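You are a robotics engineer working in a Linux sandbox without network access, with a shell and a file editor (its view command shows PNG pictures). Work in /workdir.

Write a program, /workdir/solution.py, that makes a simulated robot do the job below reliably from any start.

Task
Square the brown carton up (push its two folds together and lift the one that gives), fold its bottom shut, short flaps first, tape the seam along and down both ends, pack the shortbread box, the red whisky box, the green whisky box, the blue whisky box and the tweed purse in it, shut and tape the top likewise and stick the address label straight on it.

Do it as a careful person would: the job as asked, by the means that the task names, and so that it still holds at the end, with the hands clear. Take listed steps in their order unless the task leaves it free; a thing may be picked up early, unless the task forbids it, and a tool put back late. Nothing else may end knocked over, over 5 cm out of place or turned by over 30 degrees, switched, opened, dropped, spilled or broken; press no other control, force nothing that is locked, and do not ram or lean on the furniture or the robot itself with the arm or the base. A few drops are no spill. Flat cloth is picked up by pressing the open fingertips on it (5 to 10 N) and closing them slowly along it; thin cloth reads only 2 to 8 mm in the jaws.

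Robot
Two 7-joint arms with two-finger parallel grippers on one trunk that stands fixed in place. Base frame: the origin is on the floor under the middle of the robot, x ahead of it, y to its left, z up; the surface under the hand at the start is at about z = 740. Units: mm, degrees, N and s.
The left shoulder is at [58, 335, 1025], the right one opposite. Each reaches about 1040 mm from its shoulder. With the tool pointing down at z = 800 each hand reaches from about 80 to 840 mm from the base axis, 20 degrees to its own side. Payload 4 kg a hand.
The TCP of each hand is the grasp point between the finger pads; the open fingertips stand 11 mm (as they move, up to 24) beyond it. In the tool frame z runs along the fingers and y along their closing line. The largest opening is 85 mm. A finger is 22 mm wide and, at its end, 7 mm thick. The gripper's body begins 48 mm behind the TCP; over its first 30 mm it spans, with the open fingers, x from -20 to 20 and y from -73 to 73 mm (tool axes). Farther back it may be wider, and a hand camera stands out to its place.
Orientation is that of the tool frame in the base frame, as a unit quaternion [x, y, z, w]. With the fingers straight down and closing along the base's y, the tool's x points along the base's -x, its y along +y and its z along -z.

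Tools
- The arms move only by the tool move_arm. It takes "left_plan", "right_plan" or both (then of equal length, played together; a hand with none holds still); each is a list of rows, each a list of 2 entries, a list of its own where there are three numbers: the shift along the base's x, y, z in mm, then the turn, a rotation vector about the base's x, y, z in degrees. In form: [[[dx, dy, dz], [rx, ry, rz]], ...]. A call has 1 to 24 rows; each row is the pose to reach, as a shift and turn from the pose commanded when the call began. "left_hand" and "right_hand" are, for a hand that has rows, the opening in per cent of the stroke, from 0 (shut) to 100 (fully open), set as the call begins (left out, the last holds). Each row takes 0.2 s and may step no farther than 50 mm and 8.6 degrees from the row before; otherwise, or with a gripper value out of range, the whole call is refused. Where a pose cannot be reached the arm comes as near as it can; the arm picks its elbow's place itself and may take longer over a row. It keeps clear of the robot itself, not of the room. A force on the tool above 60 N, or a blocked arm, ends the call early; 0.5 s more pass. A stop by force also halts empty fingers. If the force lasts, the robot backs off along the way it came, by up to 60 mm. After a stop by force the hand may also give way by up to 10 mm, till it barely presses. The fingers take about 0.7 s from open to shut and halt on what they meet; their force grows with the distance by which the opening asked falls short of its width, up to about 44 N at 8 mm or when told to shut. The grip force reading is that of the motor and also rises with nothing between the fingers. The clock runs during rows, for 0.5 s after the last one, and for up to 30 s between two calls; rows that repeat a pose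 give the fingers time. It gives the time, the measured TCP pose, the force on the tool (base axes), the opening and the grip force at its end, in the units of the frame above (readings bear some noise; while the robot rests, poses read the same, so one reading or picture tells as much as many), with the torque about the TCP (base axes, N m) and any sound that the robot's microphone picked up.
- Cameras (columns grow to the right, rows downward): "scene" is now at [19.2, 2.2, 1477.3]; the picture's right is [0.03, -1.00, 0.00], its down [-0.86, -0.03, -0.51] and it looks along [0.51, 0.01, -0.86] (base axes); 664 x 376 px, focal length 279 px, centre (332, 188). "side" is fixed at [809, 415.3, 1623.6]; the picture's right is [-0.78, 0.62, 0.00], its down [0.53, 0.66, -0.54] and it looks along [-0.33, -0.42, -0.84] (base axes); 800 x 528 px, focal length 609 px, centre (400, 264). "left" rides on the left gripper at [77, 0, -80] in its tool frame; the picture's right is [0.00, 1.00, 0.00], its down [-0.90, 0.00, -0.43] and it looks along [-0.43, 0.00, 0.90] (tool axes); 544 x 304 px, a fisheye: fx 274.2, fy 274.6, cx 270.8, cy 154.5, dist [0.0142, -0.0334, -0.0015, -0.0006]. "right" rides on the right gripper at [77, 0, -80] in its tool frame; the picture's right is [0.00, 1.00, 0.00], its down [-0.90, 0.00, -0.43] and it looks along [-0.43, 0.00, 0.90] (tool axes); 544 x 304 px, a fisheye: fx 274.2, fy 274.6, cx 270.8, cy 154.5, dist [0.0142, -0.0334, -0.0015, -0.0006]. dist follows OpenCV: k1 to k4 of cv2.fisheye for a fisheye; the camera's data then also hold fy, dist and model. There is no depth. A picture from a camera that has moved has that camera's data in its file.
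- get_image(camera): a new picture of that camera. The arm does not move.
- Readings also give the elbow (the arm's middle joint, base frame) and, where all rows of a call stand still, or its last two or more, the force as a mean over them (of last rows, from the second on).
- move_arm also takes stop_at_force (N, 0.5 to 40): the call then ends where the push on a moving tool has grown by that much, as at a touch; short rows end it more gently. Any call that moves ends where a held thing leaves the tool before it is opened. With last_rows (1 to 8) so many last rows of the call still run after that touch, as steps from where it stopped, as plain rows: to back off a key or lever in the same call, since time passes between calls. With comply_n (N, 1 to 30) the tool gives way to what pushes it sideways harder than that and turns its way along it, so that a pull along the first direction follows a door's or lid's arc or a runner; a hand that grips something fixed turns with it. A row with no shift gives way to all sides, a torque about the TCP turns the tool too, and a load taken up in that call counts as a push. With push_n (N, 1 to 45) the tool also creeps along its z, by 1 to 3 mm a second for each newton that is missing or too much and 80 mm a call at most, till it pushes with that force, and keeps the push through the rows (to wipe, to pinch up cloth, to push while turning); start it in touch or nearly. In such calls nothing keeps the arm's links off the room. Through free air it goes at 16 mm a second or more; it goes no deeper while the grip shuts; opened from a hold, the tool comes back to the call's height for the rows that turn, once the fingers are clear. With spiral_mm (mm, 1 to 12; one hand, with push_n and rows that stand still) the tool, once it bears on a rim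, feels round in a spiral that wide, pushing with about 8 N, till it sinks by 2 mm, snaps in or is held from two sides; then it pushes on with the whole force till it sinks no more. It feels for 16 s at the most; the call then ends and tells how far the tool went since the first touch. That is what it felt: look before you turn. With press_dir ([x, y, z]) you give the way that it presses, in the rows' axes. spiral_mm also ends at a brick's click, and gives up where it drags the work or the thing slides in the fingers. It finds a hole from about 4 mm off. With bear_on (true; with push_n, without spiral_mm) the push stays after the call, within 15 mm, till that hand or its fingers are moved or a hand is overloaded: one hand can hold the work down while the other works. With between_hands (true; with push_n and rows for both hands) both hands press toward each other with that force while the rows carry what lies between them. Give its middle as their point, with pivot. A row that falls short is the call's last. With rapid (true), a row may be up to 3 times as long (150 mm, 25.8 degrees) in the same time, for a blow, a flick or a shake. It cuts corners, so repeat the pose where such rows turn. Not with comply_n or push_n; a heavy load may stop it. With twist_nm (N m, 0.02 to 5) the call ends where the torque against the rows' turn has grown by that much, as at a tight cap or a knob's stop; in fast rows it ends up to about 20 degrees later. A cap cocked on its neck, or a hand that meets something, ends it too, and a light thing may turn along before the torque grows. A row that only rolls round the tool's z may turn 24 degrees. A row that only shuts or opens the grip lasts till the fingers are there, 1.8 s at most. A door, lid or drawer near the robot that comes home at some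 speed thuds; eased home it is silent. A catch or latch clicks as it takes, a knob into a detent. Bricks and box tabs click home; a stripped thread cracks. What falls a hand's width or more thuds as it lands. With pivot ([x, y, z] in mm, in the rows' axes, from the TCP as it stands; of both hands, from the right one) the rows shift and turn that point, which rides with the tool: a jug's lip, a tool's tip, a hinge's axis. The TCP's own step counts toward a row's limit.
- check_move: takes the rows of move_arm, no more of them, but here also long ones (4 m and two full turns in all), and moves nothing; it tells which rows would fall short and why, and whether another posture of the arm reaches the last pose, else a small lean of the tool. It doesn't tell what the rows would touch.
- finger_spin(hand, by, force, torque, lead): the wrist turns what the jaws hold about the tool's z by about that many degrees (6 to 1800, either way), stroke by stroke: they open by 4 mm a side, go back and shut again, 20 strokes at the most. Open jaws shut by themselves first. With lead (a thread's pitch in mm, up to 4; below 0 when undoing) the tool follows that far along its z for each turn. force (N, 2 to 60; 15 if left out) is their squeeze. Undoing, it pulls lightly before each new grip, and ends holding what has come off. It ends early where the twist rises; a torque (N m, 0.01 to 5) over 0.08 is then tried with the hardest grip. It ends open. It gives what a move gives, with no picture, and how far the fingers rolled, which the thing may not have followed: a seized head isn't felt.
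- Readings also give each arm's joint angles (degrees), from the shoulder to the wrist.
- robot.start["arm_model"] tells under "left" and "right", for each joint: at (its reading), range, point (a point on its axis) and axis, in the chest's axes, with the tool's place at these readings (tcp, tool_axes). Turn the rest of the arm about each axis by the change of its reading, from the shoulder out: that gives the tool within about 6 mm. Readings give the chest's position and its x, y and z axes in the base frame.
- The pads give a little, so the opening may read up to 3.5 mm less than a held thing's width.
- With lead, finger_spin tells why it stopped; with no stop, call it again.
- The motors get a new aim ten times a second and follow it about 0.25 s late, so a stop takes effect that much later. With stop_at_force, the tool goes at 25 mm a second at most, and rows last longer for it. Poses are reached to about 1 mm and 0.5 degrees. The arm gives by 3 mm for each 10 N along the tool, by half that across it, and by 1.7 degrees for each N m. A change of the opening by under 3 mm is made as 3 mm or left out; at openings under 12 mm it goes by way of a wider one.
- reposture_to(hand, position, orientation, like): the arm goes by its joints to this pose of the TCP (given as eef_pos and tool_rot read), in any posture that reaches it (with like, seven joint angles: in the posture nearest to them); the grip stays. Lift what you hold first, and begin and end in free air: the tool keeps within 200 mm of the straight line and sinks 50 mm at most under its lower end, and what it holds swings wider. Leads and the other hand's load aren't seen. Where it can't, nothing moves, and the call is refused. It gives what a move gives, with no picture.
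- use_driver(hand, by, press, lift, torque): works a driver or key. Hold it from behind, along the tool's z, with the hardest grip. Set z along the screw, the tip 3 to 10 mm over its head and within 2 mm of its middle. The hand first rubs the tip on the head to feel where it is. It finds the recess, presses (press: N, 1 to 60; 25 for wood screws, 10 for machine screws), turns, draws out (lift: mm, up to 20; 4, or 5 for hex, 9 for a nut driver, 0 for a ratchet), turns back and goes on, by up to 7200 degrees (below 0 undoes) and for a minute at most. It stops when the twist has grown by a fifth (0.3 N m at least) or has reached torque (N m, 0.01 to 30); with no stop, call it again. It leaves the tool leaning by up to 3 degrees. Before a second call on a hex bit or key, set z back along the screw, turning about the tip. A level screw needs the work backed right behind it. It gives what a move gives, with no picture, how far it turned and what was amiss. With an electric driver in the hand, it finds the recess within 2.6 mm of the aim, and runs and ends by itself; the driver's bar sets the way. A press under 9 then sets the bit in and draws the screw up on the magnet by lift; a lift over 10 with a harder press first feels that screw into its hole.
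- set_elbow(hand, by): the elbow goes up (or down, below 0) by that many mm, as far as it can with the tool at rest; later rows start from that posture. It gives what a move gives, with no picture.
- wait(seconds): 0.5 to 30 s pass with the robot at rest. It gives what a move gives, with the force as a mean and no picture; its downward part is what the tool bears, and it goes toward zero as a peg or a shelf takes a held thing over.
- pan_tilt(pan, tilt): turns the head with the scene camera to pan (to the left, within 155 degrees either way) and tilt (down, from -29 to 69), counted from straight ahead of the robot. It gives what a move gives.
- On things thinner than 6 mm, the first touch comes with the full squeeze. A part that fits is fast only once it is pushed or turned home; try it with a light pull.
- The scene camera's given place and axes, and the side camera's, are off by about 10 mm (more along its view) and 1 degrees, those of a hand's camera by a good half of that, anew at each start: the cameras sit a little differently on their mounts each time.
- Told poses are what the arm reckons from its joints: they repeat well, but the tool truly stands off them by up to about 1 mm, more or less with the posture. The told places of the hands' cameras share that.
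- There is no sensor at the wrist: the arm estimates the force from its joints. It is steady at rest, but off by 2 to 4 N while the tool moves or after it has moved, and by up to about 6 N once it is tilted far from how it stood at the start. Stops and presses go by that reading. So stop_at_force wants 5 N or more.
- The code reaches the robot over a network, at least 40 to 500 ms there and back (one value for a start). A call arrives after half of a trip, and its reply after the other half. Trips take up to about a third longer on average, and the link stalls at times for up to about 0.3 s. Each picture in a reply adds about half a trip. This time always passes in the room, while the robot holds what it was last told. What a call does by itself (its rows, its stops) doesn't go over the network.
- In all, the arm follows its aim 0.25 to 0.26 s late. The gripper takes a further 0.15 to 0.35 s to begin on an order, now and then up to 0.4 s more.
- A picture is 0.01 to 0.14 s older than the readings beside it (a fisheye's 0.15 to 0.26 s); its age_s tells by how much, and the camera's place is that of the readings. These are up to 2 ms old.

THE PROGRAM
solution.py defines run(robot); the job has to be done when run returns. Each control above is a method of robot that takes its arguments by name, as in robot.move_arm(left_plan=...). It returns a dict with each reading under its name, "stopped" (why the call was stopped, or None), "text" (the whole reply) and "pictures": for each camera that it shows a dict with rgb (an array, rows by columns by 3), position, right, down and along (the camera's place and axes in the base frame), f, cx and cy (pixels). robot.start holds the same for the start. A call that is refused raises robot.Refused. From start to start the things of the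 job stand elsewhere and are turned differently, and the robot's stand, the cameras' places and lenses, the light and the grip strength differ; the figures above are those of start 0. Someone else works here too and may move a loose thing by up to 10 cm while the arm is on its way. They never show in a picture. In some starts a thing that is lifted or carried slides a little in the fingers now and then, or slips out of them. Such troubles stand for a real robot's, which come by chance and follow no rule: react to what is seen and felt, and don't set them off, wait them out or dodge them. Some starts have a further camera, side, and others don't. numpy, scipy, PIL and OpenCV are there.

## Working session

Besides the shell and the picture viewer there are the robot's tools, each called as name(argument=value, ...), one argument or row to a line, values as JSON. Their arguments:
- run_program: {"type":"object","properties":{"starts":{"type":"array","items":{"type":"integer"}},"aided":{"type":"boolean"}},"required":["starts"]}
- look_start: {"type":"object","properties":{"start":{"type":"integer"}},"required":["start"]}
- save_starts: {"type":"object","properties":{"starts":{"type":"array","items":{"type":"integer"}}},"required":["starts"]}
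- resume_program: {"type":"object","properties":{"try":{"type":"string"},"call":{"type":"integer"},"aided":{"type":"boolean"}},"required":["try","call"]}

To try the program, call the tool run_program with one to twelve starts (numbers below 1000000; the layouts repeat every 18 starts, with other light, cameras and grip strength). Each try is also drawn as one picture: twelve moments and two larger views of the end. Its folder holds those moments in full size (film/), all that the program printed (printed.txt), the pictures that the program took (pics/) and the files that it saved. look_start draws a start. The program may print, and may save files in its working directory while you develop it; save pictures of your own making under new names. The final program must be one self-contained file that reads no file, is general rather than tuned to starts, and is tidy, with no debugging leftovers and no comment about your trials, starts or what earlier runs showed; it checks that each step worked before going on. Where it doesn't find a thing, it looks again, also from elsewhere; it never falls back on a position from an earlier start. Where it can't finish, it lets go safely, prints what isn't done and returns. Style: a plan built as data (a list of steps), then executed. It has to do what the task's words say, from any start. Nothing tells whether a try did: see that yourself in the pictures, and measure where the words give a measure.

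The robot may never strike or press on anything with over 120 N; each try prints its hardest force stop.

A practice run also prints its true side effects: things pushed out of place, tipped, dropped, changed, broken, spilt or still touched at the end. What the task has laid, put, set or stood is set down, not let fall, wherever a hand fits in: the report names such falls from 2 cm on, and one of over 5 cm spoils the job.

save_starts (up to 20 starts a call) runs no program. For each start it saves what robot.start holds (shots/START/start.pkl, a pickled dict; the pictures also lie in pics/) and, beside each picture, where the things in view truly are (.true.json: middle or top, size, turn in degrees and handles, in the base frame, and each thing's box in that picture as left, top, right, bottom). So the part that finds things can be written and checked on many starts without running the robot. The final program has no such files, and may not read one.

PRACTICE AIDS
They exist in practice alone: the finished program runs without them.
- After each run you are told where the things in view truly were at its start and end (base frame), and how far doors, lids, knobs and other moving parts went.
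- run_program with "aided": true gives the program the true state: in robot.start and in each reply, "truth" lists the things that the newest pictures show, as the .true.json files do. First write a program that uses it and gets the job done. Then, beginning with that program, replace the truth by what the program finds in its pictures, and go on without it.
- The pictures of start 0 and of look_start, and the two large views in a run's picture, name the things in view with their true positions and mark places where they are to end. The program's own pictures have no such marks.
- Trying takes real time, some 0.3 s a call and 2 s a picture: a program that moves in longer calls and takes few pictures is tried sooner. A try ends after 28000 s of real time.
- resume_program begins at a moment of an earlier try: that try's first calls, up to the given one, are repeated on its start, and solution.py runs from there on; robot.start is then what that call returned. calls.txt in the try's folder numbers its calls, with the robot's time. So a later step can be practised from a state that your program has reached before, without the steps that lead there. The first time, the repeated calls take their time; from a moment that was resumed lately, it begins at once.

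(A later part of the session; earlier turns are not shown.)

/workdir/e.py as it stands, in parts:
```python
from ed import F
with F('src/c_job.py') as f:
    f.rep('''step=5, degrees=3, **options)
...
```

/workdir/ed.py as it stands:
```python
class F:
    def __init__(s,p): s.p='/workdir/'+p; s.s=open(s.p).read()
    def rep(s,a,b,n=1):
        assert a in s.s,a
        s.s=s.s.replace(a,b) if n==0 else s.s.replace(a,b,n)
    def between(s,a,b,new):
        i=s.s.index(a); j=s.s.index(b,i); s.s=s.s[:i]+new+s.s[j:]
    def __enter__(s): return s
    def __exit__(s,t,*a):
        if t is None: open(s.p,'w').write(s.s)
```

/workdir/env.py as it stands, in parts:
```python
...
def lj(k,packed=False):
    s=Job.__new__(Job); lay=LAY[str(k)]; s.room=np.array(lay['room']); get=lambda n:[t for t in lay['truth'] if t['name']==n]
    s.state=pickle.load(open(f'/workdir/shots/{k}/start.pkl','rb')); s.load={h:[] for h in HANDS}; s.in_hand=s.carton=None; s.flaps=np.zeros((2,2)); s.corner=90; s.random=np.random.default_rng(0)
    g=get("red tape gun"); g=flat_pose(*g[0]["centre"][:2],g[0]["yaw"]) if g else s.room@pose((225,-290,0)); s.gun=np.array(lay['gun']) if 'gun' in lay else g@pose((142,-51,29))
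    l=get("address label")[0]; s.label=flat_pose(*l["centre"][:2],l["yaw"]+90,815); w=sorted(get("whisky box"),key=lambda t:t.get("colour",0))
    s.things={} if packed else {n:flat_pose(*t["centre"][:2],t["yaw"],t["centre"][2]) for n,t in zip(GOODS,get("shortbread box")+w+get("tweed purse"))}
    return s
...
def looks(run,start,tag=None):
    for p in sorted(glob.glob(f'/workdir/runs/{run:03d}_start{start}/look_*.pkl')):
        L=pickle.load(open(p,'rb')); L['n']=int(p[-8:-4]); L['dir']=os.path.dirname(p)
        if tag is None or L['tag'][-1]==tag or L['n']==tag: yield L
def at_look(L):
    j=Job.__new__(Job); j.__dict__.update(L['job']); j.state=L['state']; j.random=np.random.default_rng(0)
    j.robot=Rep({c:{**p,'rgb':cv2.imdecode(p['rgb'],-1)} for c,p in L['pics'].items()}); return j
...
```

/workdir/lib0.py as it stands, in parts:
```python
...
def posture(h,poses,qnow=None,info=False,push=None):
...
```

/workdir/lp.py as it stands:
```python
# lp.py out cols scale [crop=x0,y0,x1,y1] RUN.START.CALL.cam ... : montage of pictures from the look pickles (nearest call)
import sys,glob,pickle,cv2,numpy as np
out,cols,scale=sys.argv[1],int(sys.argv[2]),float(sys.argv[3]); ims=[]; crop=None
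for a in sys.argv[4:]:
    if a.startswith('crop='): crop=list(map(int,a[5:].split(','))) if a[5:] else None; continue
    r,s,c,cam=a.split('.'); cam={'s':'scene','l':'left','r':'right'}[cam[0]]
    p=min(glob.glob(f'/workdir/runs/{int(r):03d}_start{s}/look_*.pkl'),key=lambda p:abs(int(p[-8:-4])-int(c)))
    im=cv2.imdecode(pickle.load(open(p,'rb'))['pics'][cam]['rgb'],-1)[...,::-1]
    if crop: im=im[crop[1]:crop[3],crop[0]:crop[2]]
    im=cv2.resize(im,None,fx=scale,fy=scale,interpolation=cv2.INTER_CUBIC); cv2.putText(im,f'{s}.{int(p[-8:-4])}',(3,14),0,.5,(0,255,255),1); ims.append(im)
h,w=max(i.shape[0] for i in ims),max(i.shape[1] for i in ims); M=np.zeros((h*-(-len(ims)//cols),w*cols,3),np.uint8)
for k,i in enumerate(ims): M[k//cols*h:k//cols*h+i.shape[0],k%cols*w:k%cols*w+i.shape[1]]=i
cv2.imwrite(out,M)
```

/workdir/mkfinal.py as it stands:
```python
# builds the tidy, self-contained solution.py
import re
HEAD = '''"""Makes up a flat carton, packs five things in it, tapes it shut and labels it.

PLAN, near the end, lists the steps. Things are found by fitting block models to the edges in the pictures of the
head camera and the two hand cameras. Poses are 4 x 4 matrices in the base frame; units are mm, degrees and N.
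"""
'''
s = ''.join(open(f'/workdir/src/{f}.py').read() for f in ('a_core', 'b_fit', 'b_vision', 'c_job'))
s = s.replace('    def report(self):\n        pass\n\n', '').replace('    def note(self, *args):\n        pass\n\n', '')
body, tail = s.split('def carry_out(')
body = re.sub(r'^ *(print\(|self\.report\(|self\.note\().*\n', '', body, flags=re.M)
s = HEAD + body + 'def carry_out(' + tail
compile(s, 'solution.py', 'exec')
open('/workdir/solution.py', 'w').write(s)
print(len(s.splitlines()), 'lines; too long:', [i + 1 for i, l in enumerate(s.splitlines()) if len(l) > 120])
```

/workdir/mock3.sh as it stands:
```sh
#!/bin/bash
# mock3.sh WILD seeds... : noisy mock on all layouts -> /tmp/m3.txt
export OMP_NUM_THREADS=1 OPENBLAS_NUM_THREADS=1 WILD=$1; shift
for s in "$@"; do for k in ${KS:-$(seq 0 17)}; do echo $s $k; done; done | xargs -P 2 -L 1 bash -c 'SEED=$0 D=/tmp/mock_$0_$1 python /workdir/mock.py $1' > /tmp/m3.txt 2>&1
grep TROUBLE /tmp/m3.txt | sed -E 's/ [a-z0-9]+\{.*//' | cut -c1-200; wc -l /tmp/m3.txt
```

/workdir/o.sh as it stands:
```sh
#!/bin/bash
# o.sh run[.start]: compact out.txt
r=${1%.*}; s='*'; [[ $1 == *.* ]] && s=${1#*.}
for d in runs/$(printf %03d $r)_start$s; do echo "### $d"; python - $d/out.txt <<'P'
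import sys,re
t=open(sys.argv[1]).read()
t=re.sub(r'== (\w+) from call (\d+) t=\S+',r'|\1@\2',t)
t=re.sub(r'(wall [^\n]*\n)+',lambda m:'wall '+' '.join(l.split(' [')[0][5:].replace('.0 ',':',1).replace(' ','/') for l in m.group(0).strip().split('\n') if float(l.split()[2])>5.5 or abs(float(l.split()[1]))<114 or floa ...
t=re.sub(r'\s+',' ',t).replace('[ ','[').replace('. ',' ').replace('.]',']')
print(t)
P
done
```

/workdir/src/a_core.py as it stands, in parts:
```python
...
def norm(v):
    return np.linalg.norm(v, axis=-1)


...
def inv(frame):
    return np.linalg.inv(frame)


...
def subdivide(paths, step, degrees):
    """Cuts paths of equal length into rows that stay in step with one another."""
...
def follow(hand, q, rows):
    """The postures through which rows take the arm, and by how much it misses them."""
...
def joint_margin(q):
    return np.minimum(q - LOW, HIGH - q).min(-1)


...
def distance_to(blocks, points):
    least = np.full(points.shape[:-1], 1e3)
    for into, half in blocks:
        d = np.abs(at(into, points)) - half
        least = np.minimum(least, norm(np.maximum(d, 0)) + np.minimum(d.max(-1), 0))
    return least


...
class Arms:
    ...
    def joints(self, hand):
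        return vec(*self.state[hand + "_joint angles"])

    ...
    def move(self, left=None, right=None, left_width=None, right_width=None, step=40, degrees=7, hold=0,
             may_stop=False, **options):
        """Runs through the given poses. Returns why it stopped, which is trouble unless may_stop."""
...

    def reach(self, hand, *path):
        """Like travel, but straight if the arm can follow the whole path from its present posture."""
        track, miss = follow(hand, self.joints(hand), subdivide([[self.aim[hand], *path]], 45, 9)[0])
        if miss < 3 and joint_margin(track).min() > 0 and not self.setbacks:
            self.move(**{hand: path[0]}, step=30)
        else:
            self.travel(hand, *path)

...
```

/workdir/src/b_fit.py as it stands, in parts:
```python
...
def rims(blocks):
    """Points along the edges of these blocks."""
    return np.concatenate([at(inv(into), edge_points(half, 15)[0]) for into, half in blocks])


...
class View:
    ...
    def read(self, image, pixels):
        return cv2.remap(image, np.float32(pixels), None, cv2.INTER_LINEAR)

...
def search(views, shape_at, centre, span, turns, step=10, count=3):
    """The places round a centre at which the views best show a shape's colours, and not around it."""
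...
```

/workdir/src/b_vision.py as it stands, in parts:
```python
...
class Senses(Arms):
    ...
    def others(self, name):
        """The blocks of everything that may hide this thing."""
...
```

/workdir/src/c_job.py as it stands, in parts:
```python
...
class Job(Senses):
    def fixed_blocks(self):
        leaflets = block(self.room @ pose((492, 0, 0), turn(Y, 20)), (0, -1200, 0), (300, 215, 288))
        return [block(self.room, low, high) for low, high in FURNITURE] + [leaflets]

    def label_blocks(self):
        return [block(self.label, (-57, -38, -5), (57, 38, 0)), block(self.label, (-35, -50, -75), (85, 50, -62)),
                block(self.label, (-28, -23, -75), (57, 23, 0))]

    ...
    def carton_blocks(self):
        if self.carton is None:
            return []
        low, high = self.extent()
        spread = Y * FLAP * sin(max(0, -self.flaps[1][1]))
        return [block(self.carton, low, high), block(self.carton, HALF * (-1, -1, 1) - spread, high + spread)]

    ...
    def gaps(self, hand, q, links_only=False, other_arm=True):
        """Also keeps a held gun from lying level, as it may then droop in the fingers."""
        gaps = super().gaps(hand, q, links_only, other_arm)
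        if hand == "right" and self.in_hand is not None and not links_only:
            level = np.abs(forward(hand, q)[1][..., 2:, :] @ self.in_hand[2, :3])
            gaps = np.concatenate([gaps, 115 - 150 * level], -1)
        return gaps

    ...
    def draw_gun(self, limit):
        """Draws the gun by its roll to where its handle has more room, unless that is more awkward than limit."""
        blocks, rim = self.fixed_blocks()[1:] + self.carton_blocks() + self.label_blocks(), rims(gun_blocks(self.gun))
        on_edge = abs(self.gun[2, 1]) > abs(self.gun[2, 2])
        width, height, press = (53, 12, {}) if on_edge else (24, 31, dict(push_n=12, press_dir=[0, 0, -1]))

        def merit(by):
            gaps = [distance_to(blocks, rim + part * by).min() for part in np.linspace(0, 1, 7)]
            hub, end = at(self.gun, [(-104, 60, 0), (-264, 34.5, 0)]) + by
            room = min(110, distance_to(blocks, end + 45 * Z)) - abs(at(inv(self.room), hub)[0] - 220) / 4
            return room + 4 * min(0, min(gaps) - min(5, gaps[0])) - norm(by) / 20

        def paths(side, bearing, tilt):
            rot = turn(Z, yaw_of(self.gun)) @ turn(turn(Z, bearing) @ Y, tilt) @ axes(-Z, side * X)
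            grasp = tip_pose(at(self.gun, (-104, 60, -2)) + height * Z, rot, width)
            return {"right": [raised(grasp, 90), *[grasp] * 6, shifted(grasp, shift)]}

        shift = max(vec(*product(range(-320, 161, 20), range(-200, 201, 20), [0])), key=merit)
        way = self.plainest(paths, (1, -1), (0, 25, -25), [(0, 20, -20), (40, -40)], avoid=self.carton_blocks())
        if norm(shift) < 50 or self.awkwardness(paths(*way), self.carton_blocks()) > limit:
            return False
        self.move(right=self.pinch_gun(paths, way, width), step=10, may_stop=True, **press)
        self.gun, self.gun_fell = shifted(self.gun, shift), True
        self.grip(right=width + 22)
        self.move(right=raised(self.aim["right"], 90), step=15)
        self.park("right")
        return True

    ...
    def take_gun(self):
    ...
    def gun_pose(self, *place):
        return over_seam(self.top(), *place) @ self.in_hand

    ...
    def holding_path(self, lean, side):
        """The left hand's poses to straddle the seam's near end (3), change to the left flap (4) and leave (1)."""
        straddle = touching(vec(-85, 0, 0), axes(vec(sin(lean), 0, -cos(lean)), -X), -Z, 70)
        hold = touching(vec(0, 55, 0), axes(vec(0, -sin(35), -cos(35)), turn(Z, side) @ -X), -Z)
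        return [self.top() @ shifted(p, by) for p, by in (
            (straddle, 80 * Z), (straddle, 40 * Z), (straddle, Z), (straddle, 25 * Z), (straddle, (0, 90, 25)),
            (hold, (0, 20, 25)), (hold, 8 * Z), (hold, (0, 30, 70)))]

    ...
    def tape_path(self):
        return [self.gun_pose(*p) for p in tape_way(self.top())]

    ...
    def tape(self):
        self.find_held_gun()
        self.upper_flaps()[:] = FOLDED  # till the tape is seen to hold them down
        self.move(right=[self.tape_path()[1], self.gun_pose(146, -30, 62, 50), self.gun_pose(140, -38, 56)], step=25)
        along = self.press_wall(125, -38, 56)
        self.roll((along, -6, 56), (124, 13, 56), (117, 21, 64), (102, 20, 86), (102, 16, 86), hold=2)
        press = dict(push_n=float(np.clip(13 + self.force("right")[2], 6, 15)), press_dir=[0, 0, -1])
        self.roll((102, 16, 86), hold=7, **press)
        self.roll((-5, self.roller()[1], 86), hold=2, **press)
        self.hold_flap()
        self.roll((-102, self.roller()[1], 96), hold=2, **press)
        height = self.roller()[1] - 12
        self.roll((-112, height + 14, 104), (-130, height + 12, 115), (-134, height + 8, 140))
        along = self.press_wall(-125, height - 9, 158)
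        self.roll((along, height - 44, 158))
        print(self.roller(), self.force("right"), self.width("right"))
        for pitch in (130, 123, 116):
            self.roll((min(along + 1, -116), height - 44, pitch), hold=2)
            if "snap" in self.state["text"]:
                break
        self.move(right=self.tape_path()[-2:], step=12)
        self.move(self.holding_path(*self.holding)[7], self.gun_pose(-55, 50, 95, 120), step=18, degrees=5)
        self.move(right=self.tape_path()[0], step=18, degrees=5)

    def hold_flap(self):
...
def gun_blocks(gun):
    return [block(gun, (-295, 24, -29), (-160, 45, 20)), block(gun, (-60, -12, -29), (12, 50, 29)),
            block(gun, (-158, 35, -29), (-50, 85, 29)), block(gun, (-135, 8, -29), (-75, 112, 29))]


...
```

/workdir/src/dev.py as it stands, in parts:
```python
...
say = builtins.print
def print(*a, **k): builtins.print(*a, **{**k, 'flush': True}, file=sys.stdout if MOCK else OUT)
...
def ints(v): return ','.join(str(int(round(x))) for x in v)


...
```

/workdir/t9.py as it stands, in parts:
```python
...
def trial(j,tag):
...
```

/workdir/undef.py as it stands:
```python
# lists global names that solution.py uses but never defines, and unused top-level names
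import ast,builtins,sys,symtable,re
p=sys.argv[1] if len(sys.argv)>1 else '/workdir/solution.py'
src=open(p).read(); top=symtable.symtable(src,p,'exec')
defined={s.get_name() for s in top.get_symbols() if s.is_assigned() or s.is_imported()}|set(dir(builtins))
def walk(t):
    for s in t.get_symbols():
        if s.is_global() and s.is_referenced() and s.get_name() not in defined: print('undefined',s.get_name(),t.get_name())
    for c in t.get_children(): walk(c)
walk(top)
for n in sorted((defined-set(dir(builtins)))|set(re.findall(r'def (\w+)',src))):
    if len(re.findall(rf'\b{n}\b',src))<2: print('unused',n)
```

run_program(
  starts=[91,74,63,43],
  aided=true,
)

```text
start 91: the program ran to its end; ended at 1016 s after 398 calls; force stops 0; side effects: none; picture: runs/078_start91/film.png
truly, at the start (base frame, mm): brown carton middle [442.0, 50.0, 742.0], turned -95.0 degrees; shortbread box middle [674.0, 105.0, 758.0], turned 13.0 degrees; brown carton inside top [397.0, 54.0, 818.0], turned -95.0 degrees; whisky box middle [348.0, 270.0, 758.0], turned -96.0 degrees; whisky box middle [417.0, 263.0, 758.0], turned -94.0 degrees; whisky box middle [487.0, 257.0, 758.0], turned -97.0 degrees; tweed purse middle [627.0, 5.0, 752.0], turned -96.0 degrees; address label middle [657.0, -332.0, 815.0], turned -95.0 degrees; blue connector middle [496.0, 396.0, 748.0], turned 175.0 degrees; red connector middle [446.0, 400.0, 748.0], turned 175.0 degrees; white connector middle [396.0, 405.0, 748.0], turned 175.0 degrees; yellow connector middle [348.0, 409.0, 748.0], turned 175.0 degrees; brown carton back wall middle [428.0, -99.0, 751.0], turned to 178.0 degrees (shut 90.0, open 0.0); brown carton right wall middle [424.0, -134.0, 744.0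], turned to 2.0 degrees (shut 90.0, open 0.0); brown carton back top flap middle [516.0, -108.0, 751.0], turned to 0.0 degrees (shut 90.0, open 0.0); brown carton back bottom flap middle [339.0, -91.0, 751.0], turned to 0.0 degrees (shut 90.0, open 0.0)
truly, at the end (base frame, mm): brown carton middle [448.0, 173.0, 866.0], turned -173.0 degrees; shortbread box middle [674.0, 105.0, 758.0], turned 13.0 degrees; brown carton inside top [457.0, 97.0, 911.0], turned -173.0 degrees; whisky box middle [348.0, 270.0, 758.0], turned -96.0 degrees; whisky box middle [418.0, 264.0, 758.0], turned -94.0 degrees; whisky box middle [498.0, 273.0, 758.0], turned -92.0 degrees; tweed purse middle [627.0, 5.0, 752.0], turned -96.0 degrees; address label middle [657.0, -332.0, 815.0], turned -95.0 degrees; red tape gun middle [436.0, -289.0, 769.0], turned -6.0 degrees; oak stave middle [433.0, -431.0, 815.0], turned -5.0 degrees; oak stave middle [429.0, -468.0, 815.0], turned -5.0 degrees; oak stave middle [496.0, -437.0, 815.0], turned -5.0 degrees; oak stave middle [493.0, -474.0, 815.0], turned -5.0 degrees; small hoop middle [313.0, -455.0, 747.0], turned 85.0 degrees; oak stave middle [426.0, -504.0, 815.0], turned -5.0 degrees; oak stave middle [489.0, -510.0, 815.0], turned -5.0 degrees
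truly, parts that move: brown carton back wall turns from 90 (shut) to 0 (open) degrees: 178 at the start, 45 to 178 on the way, 92.6 at the end; brown carton right wall turns from 90 (shut) to 0 (open) degrees: 2 at the start, 2 to 135 on the way, 87.4 at the end; brown carton back top flap turns from 90 (shut) to 0 (open) degrees: 0 at the start, -0.2 to 1.9 on the way, -0.2 at the end; brown carton back bottom flap turns from 90 (shut) to 0 (open) degrees: 0 at the start, -0.3 to 86.8 on the way, 50.5 at the end; brown carton right bottom flap turns from 90 (shut) to 0 (open) degrees: -0 at the start, -0 to 149.1 on the way, 90.5 at the end; brown carton front bottom flap turns from 90 (shut) to 0 (open) degrees: 0 at the start, 0 to 88 on the way, 51.3 at the end; brown carton left bottom flap turns from 90 (shut) to 0 (open) degrees: 0 at the start, 0 to 149.4 on the way, 90.7 at the end; brown carton left wall turns from 90 (shut) to 0 (open) degrees: 2 at the start, 2 to 98.8 on the way, 87.4 at the end
ALL OK

start 74: the program ran to its end; ended at 1057 s after 441 calls; force stops 0; side effects: none; picture: runs/078_start74/film.png
truly, at the start (base frame, mm): brown carton middle [503.0, 200.0, 742.0], turned -87.0 degrees; shortbread box middle [741.0, 212.0, 758.0], turned 91.0 degrees; brown carton inside top [458.0, 198.0, 818.0], turned -87.0 degrees; whisky box middle [379.0, 404.0, 758.0], turned -88.0 degrees; whisky box middle [448.0, 408.0, 758.0], turned -86.0 degrees; whisky box middle [706.0, 312.0, 758.0], turned 17.0 degrees; tweed purse middle [761.0, 431.0, 752.0], turned -17.0 degrees; address label middle [770.0, -147.0, 815.0], turned -87.0 degrees; brown carton back bottom flap middle [421.0, 46.0, 751.0], turned to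 0.0 degrees (shut 90.0, open 0.0); brown carton right bottom flap middle [427.0, 11.0, 744.0], turned to -0.0 degrees (shut 90.0, open 0.0); blue connector middle [507.0, 550.0, 748.0], turned -177.0 degrees; red connector middle [457.0, 547.0, 748.0], turned -177.0 degrees; white connector middle [407.0, 545.0, 748.0], turned -177.0 degrees; brown carton back wall middle [510.0, 51.0, 751.0], turned to 178.0 degrees (shut 90.0, open 0.0); brown carton right wall middle [512.0, 15.0, 744.0], turned to 2.0 degrees (shut 90.0, open 0.0); yellow connector middle [359.0, 543.0, 748.0], turned -177.0 degrees
truly, at the end (base frame, mm): brown carton middle [325.0, 334.0, 866.0], turned -172.0 degrees; shortbread box middle [741.0, 218.0, 758.0], turned 88.0 degrees; whisky box middle [379.0, 404.0, 758.0], turned -88.0 degrees; whisky box middle [450.0, 414.0, 758.0], turned -86.0 degrees; whisky box middle [706.0, 312.0, 758.0], turned 17.0 degrees; tweed purse middle [761.0, 431.0, 752.0], turned -17.0 degrees; address label middle [770.0, -147.0, 815.0], turned -87.0 degrees; red tape gun middle [549.0, -136.0, 769.0], turned 2.0 degrees; oak stave middle [562.0, -277.0, 815.0], turned 3.0 degrees; brown carton front bottom flap middle [329.0, 305.0, 942.0], turned to 49.8 degrees (shut 90.0, open 0.0); oak stave middle [564.0, -314.0, 815.0], turned 3.0 degrees; oak stave middle [626.0, -280.0, 815.0], turned 3.0 degrees; oak stave middle [628.0, -311.0, 815.0], turned 3.0 degrees; small hoop middle [447.0, -318.0, 747.0], turned 93.0 degrees; oak stave middle [566.0, -351.0, 815.0], turned 3.0 degrees; brown carton left bottom flap middle [405.0, 269.0, 913.0], turned to 89.9 degrees (shut 90.0, open 0.0)
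truly, parts that move: brown carton back bottom flap turns from 90 (shut) to 0 (open) degrees: 0 at the start, 0 to 83.9 on the way, 48.5 at the end; brown carton right bottom flap turns from 90 (shut) to 0 (open) degrees: -0 at the start, -0 to 148.8 on the way, 90.2 at the end; brown carton back wall turns from 90 (shut) to 0 (open) degrees: 178 at the start, 45.3 to 178 on the way, 92.6 at the end; brown carton right wall turns from 90 (shut) to 0 (open) degrees: 2 at the start, 2 to 134.7 on the way, 87.4 at the end; brown carton front bottom flap turns from 90 (shut) to 0 (open) degrees: 0 at the start, 0 to 85.9 on the way, 49.8 at the end; brown carton back top flap turns from 90 (shut) to 0 (open) degrees: 0 at the start, -0.3 to 2.4 on the way, -0.1 at the end; brown carton right top flap turns from 90 (shut) to 0 (open) degrees: -0 at the start, -0 to 0.2 on the way, 0.2 at the end; brown carton left bottom flap turns from 90 (shut) to 0 (open) degrees: 0 at the start, 0 to 148.2 on the way, 89.9 at the end
ALL OK

start 63: the program ran to its end; ended at 833 s after 347 calls; force stops 0; side effects: none; picture: runs/078_start63/film.png
truly, at the start (base frame, mm): brown carton middle [559.0, 115.0, 742.0], turned -94.0 degrees; shortbread box middle [816.0, 100.0, 758.0], turned -112.0 degrees; brown carton inside top [515.0, 118.0, 818.0], turned -94.0 degrees; whisky box middle [459.0, 332.0, 758.0], turned -94.0 degrees; whisky box middle [529.0, 328.0, 758.0], turned -92.0 degrees; whisky box middle [668.0, 284.0, 758.0], turned 28.0 degrees; tweed purse middle [803.0, 240.0, 752.0], turned 94.0 degrees; address label middle [786.0, -260.0, 815.0], turned -94.0 degrees; brown carton left bottom flap middle [477.0, 156.0, 748.0], turned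 to 0.0 degrees (shut 90.0, open 0.0); brown carton left wall middle [561.0, 150.0, 748.0], turned to 2.0 degrees (shut 90.0, open 0.0); brown carton front bottom flap middle [470.0, 121.0, 742.0], turned to 0.0 degrees (shut 90.0, open 0.0); yellow connector middle [455.0, 472.0, 748.0], turned 176.0 degrees; white connector middle [503.0, 469.0, 748.0], turned 176.0 degrees; red connector middle [553.0, 465.0, 748.0], turned 176.0 degrees; brown carton back bottom flap middle [461.0, -29.0, 751.0], turned to 0.0 degrees (shut 90.0, open 0.0); brown carton back wall middle [550.0, -34.0, 751.0], turned to 178.0 degrees (shut 90.0, open 0.0)
truly, at the end (base frame, mm): brown carton middle [514.0, 211.0, 866.0], turned 174.0 degrees; shortbread box middle [817.0, 102.0, 758.0], turned -112.0 degrees; brown carton inside top [506.0, 134.0, 911.0], turned 174.0 degrees; whisky box middle [459.0, 332.0, 758.0], turned -94.0 degrees; whisky box middle [529.0, 336.0, 758.0], turned -91.0 degrees; whisky box middle [670.0, 290.0, 758.0], turned 25.0 degrees; tweed purse middle [803.0, 240.0, 752.0], turned 94.0 degrees; address label middle [786.0, -260.0, 815.0], turned -94.0 degrees; red tape gun middle [567.0, -225.0, 769.0], turned -4.0 degrees; oak stave middle [565.0, -366.0, 815.0], turned -4.0 degrees; oak stave middle [562.0, -403.0, 815.0], turned -4.0 degrees; oak stave middle [628.0, -370.0, 815.0], turned -4.0 degrees; oak stave middle [626.0, -407.0, 815.0], turned -4.0 degrees; small hoop middle [446.0, -394.0, 747.0], turned 86.0 degrees; oak stave middle [560.0, -439.0, 815.0], turned -4.0 degrees; oak stave middle [624.0, -444.0, 815.0], turned -4.0 degrees
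truly, parts that move: brown carton left bottom flap turns from 90 (shut) to 0 (open) degrees: 0 at the start, 0 to 148.4 on the way, 90.1 at the end; brown carton left wall turns from 90 (shut) to 0 (open) degrees: 2 at the start, 2 to 97.4 on the way, 87.4 at the end; brown carton front bottom flap turns from 90 (shut) to 0 (open) degrees: 0 at the start, 0 to 82.6 on the way, 47.7 at the end; brown carton back bottom flap turns from 90 (shut) to 0 (open) degrees: 0 at the start, 0 to 87.8 on the way, 51 at the end; brown carton back wall turns from 90 (shut) to 0 (open) degrees: 178 at the start, 45.2 to 178 on the way, 92.6 at the end; brown carton back top flap turns from 90 (shut) to 0 (open) degrees: 0 at the start, -0.3 to 2.1 on the way, 1.3 at the end; brown carton right bottom flap turns from 90 (shut) to 0 (open) degrees: -0 at the start, -0 to 149.9 on the way, 90.9 at the end; brown carton front top flap turns from 90 (shut) to 0 (open) degrees: 0 at the start, -0.6 to 1 on the way, 0.3 at the end
ALL OK

start 43: the program ran to its end; ended at 884 s after 367 calls; force stops 0; side effects: none; picture: runs/078_start43/film.png
truly, at the start (base frame, mm): brown carton middle [506.0, -77.0, 742.0], turned -122.0 degrees; shortbread box middle [630.0, 142.0, 758.0], turned -91.0 degrees; brown carton inside top [468.0, -54.0, 818.0], turned -122.0 degrees; whisky box middle [406.0, 213.0, 758.0], turned -94.0 degrees; whisky box middle [519.0, 160.0, 758.0], turned -128.0 degrees; whisky box middle [711.0, 135.0, 758.0], turned 67.0 degrees; tweed purse middle [738.0, -56.0, 752.0], turned -144.0 degrees; address label middle [778.0, -406.0, 815.0], turned -106.0 degrees; red connector middle [504.0, 308.0, 748.0], turned 175.0 degrees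; brown carton back wall middle [427.0, -205.0, 751.0], turned to 178.0 degrees (shut 90.0, open 0.0); white connector middle [454.0, 313.0, 748.0], turned 175.0 degrees; blue connector middle [554.0, 303.0, 748.0], turned 175.0 degrees; brown carton back bottom flap middle [352.0, -158.0, 751.0], turned to 0.0 degrees (shut 90.0, open 0.0); brown carton right wall middle [409.0, -235.0, 744.0], turned to 2.0 degrees (shut 90.0, open 0.0); yellow connector middle [407.0, 317.0, 748.0], turned 175.0 degrees; brown carton back top flap middle [503.0, -252.0, 751.0], turned to 0.0 degrees (shut 90.0, open 0.0)
truly, at the end (base frame, mm): brown carton middle [456.0, 62.0, 866.0], turned -166.0 degrees; shortbread box middle [630.0, 142.0, 758.0], turned -91.0 degrees; brown carton inside top [474.0, -12.0, 911.0], turned -166.0 degrees; whisky box middle [406.0, 213.0, 758.0], turned -94.0 degrees; whisky box middle [521.0, 167.0, 758.0], turned -128.0 degrees; whisky box middle [711.0, 135.0, 758.0], turned 67.0 degrees; tweed purse middle [738.0, -56.0, 752.0], turned -144.0 degrees; address label middle [778.0, -406.0, 815.0], turned -106.0 degrees; red tape gun middle [488.0, -397.0, 769.0], turned -4.0 degrees; oak stave middle [492.0, -529.0, 815.0], turned -5.0 degrees; oak stave middle [489.0, -560.0, 815.0], turned -5.0 degrees; oak stave middle [557.0, -535.0, 815.0], turned -5.0 degrees; small hoop middle [373.0, -548.0, 747.0], turned 85.0 degrees; oak stave middle [553.0, -566.0, 815.0], turned -5.0 degrees; oak stave middle [486.0, -597.0, 815.0], turned -5.0 degrees; oak stave middle [549.0, -602.0, 815.0], turned -5.0 degrees
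truly, parts that move: brown carton back wall turns from 90 (shut) to 0 (open) degrees: 178 at the start, 45.8 to 178 on the way, 92.6 at the end; brown carton back bottom flap turns from 90 (shut) to 0 (open) degrees: 0 at the start, 0 to 88.1 on the way, 51.2 at the end; brown carton right wall turns from 90 (shut) to 0 (open) degrees: 2 at the start, 2 to 134.2 on the way, 87.4 at the end; brown carton back top flap turns from 90 (shut) to 0 (open) degrees: 0 at the start, -0.4 to 2.1 on the way, 1.1 at the end; brown carton right bottom flap turns from 90 (shut) to 0 (open) degrees: -0 at the start, -0 to 148.8 on the way, 90.3 at the end; brown carton right top flap turns from 90 (shut) to 0 (open) degrees: -0 at the start, -0 to -0 on the way, 0 at the end; brown carton front bottom flap turns from 90 (shut) to 0 (open) degrees: 0 at the start, 0 to 84.8 on the way, 49.1 at the end; brown carton left bottom flap turns from 90 (shut) to 0 (open) degrees: 0 at the start, 0 to 149.3 on the way, 90.6 at the end
ALL OK
```

```bash
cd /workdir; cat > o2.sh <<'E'
./o.sh $1 | sed -E 's/.*\|tape1/tape1/; s/wall [-0-9:./ ]+//; s/\[[0-9]+ tape gun ([0-9]+%)[^]]*\]/\1/g; s/\[.take_gun[^]]*\]//g; s/; the commanded pose is now the measured one//g' | cut -c1-1500
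E
chmod +x o2.sh; ./o2.sh 78; python - <<'E'
import re
L=[l for l in open('/workdir/runs/078_start74/log.txt') if l[:1].isdigit() and int(l.split()[0])>200]; p=None
for a,l in zip(L,L[1:]):
    m=re.search(r'C\[(-?\d+),(-?\d+)',l)
    if m:
        c=(int(m[1]),int(m[2]))
        if p and abs(c[0]-p[0])+abs(c[1]-p[1])>8: print(a[:150].strip()); print(l[:200].strip())
        p=c
E
```

```text
### runs/078_start43
tape1@197 DROP 320 216 88% fetch 222 191,-233,29 0,0,10 -130 DROP 270 260 89% fetch 266 191,-14,29 0,0,10 -177 DROP 300 299 81% fetch 305 368,-392,29 0,0,-10 -125 80% 81% fetch 327 380,-409,29 0,0,-10 -122 78% 
### runs/078_start63
tape1@193 DROP 320 211 85% fetch 217 194,-121,29 0,0,10 -161 DROP 270 254 91% fetch 260 141,-230,29 0,0,10 -119 86% DROP 300 297 85% fetch 303 179,-111,29 0,0,10 -160 
### runs/078_start74
tape1@198 DROP 320 217 94% fetch 223 115,-174,29 0,0,10 -171 DROP 270 260 81% fetch 266 208,-62,29 0,0,10 -160 !! 298  take: stopped in row 18 (right hand): the held thing left the tool 90% fetch 303 296,-313,29 0,0,10 -51 83% !! 333  take: stopped in row 24 (right hand): the held thing left the tool 84% fetch 338 177,-309,29 0,0,10 -125 DROP 300 371 81% fetch 377 428,-28,29 0,0,10 128 draw 494 True 392 to 212,84 fetch 395 210,94,29 0,0,10 133 
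### runs/078_start91
tape1@209 DROP 320 225 87% fetch 231 215,-137,29 0,0,10 -159 DROP 270 271 82% fetch 277 315,-225,146 4,-9,0 -142 68% 86% DROP 300 314 71% fetch 320 453,-215,146 4,-9,0 159 53% !! 327  take: the tape gun has moved fetch 339 455,-215,146 4,-9,0 159 53% draw 5825 True 356 to 141,-84 71% fetch 359 179,-125,146 4,-9,0 148 63% 
387 l330,400,1080 F0,3,-1 w0 r749,13,822 F-1,-1,7 w21 C[439,273,866]y-172t90 Fb50 G[798,-17,772]y121t9 Lt0 Lw87 Rb90 Rw87 s[741,212,758]y90t0 t[761,43
388 l330,400,1080 F0,3,-1 w0 r587,86,821 F7,-3,11 w21 Bt-0 Bw93 C[379,305,866]y-173t90 Fb50 G[643,64,772]y131t9 Lb90 Lt0 Lw87 Rb90 s[741,218,758]y88t0 t[761,431,752]y-17t0 w[379,404,758]y-88t0 w[450,4
388 l330,400,1080 F0,3,-1 w0 r587,86,821 F7,-3,11 w21 Bt-0 Bw93 C[379,305,866]y-173t90 Fb50 G[643,64,772]y131t9 Lb90 Lt0 Lw87 Rb90 s[741,218,758]y88t0
389 l330,400,1080 F0,3,-1 w0 r525,114,821 F2,0,11 w22 Bb48 Bt-0 Bw93 C[319,333,867]y-172t90 Fb50 G[581,93,772]y132t8 Lb90 Lt0 Lw87 s[741,218,758]y88t0 t[761,431,752]y-17t0 w[379,404,758]y-88t0 w[450,4
```

```bash
cd /workdir && grep -n "^def distance_to" -A10 src/a_core.py; cat > t10.py <<'E'
exec(open('t9.py').read().split('j=lj(1)')[0])
for s,n in ((74,377),(91,339)):
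    j=at_look([l for l in looks(78,s) if l['n']>n][0]); j.setbacks=0
    B=j.fixed_blocks()[1:]+j.carton_blocks()+j.label_blocks(); say([round(distance_to([b],rims(gun_blocks(j.gun))).min()) for b in B], ints((inv(j.room)@j.carton)[:3,3]))
    trial(j,s)
E
python t10.py 2>&1 | tail -6 | cut -c1-200; python lp.py v/a.png 2 1.6 crop=150,20,520,230 78.74.377.s 78.91.339.s
```

```text
244:def distance_to(blocks, points):
245-    least = np.full(points.shape[:-1], 1e3)
246-    for into, half in blocks:
247-        d = np.abs(at(into, points)) - half
248-        least = np.minimum(least, norm(np.maximum(d, 0)) + np.minimum(d.max(-1), 0))
249-    return least
250-
251-
252-OWN_BODY = [block(pose(), (-60, -45, 700), (45, 45, 1420)), block(pose(), (-70, -100, 1420), (70, 100, 1560)),
253-            block(pose(), (-200, -420, 600), (140, 420, 745))]
254-OUT_OF_BOUNDS = [block(pose(), (150, -1200, 600), (1200, 1200, TABLE + 40)),
[113, 402, 295, 451, 410, 631, 210, 218, 364, -65, 135, 135, 40, 7, 42] 130,54,126
74 428,-28,29 128 0,1 fetch 494 draw (-1, 25, 40) 130 -220,100 then 41 7s
[-21, 298, 204, 620, 578, 800, 191, 191, 353, -98, 246, 248, 15, -1, 30] 194,90,126
91 455,-215,146 159 -1,0 fetch 5825 draw (-1, -25, 40) 1430 -300,160 then 275 22s
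```

View /workdir/v/a.png

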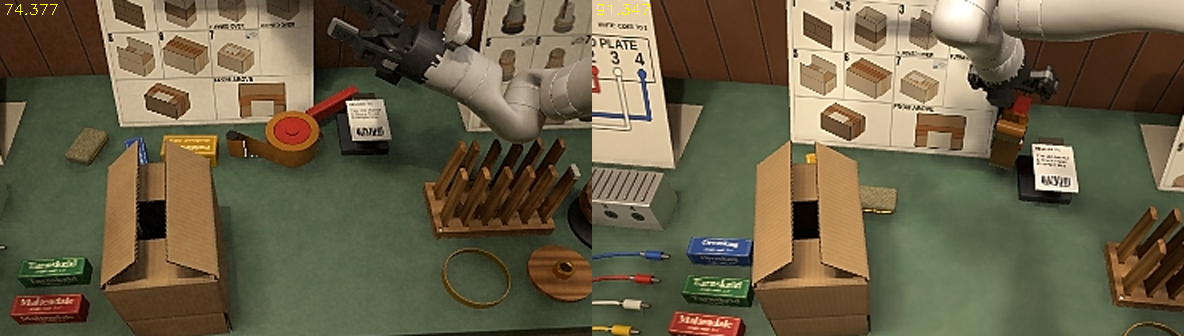

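```bash
cd /workdir && python - <<'E'
from ed import F
with F('src/c_job.py') as f:
    f.rep('''        blocks, rim = self.fixed_blocks()[1:] + self.carton_blocks() + self.label_blocks(), rims(gun_blocks(self.gun))
        on_edge = abs(self.gun[2, 1]) > abs(self.gun[2, 2])
''','''        blocks = self.fixed_blocks()[1:] + self.carton_blocks() + self.others("tape gun")
        rim, on_edge = rims(gun_blocks(self.gun))[::3], abs(self.gun[2, 1]) > abs(self.gun[2, 2])
''')
    f.rep('''            gaps = [distance_to(blocks, rim + part * by).min() for part in np.linspace(0, 1, 7)]
''','''            gaps = np.array([distance_to([b], np.linspace(rim, rim + by, 7)).min(1) for b in blocks])
''')
    f.rep('''room + 4 * min(0, min(gaps) - min(5, gaps[0])) - norm(by) / 20''','''room + 4 * min(0, (gaps.min(1) - np.minimum(5, gaps[:, 0])).min()) - norm(by) / 20''')
E
sed -n 66,76p src/b_vision.py; python mk.py; python t10.py 2>&1 | tail -6 | cut -c1-200; python t9.py | cut -c1-200
```

```text
    def others(self, name):
        """The blocks of everything that may hide this thing."""
        shapes = {n: box_shape(n, place) for n, place in self.things.items()}
        if self.carton is not None:
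            shapes["carton"] = self.carton_at(self.carton)
        if self.gun is not None and self.in_hand is None:
            shapes["tape gun"] = {None: gun_blocks(self.gun)}
        if self.label is not None:
            shapes["label"] = label_shape(self.label)
        return [b for n, shape in shapes.items() if n != name for b in blocks_of(shape)]

[113, 402, 295, 451, 410, 631, 210, 218, 364, -65, 135, 135, 40, 7, 42] 130,54,126
74 428,-28,29 128 0,1 fetch 494 draw (-1, 25, 40) 44 -280,-40 then 18 8s
[-21, 298, 204, 620, 578, 800, 191, 191, 353, -98, 246, 248, 15, -1, 30] 194,90,126
91 455,-215,146 159 -1,0 fetch 5825 draw (-1, -25, 40) 1430 -300,160 then 275 22s
91 400,-250,12 167 1,0 fetch 3852 draw (1, 0, 40) 53 -280,160 then 259 17s
63 284,-187,146 -102 -1,0 fetch 1267 draw (1, 25, -20) 36 -80,-180 then 203 18s
face 385,-215,29 160 0,-1 fetch 2840 draw (-1, 0, 40) 8 -260,120 then 68 11s
```

```bash
cd /workdir; ./mock3.sh 1 3; sort -n /tmp/m3.txt | grep -oE "^[0-9]+/|tape[12]\{[^}]*\}" | tr '\n' ' '
```

```text
18 /tmp/m3.txt
0/ tape1{Jr=2@616j6} 1/ tape1{Jr=3@608j4 roomr=5@608b10/26} tape2{roomr=12@598b2/26} 2/ 3/ 4/ 5/ tape1{roomr=0@598b9/8} 6/ 7/ tape1{roomr=10@516b7/13} tape2{roomr=10@516b7/13} 8/ tape1{roomr=5@516b1/8} tape2{roomr=5@516b1/8} 9/ 10/ tape2{roomr=11@598b2/26} 11/ tape1{roomr=7@516b6/22} tape2{roomr=7@516b6/22} 12/ 13/ 14/ tape1{roomr=2@516b1/8} tape2{roomr=2@516b1/8} 15/ tape1{roomr=0@516b1/8} tape2{roomr=0@516b1/8} 16/ 17/ 
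```

```bash
cd /workdir && python - <<'E'
from ed import F
with F('src/a_core.py') as f:
    f.rep('''    def reach(self, hand, *path):
        """Like travel, but straight if the arm can follow the whole path from its present posture."""
        track, miss = follow(hand, self.joints(hand), subdivide([[self.aim[hand], *path]], 45, 9)[0])
        if miss < 3 and joint_margin(track).min() > 0 and not self.setbacks:
''','''    def can_follow(self, hand, path):
        track, miss = follow(hand, self.joints(hand), subdivide([[self.aim[hand], *path]], 45, 9)[0])
        return miss < 3 and joint_margin(track).min() > 0

    def reach(self, hand, *path):
        """Like travel, but straight if the arm can follow the whole path from its present posture."""
        if self.can_follow(hand, path) and not self.setbacks:
''')
with F('src/c_job.py') as f:
    f.rep('''        self.move(self.holding_path(*self.holding)[7], self.gun_pose(-55, 50, 95, 120), step=18, degrees=5)
        self.move(right=self.tape_path()[0], step=18, degrees=5)
''','''        way_back = [self.gun_pose(-50, 45, 92, 120), self.tape_path()[0]]  # low, and over the table
        if self.can_follow("right", way_back) and self.setbacks < 3:
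            self.move(right=way_back, step=18, degrees=5)
        self.move(left=self.holding_path(*self.holding)[7], step=20)
''')
E
python mk.py; KS="0 1 5 8 10 12" ./mock3.sh 1 3 4; sort -n /tmp/m3.txt | grep -oE "^[0-9]+/|tape[12]\{[^}]*\}" | tr '\n' ' '; python mkfinal.py; python undef.py | grep -v LOG; cp solution.py final_079.py
```

```text
12 /tmp/m3.txt
0/ tape1{Jr=3@618j6} 0/ 1/ tape1{Jr=3@608j4 roomr=5@608b10/26} tape2{roomr=12@598b2/26} 1/ tape1{Jr=2@608j4 roomr=8@598b9/8} tape2{roomr=11@598b2/26} 5/ tape1{roomr=0@598b9/8} 5/ tape1{Jr=3@608j4 roomr=-7@608b10/26} 8/ tape1{roomr=5@516b1/8} tape2{roomr=5@516b1/8} 8/ tape1{roomr=2@516b1/8} tape2{roomr=2@516b1/8} 10/ tape2{roomr=11@598b2/26} 10/ tape1{roomr=-3@598b2/26} tape2{roomr=6@598b2/26} 12/ 12/ 1941 lines; too long: []
undefined self top
unused run
```

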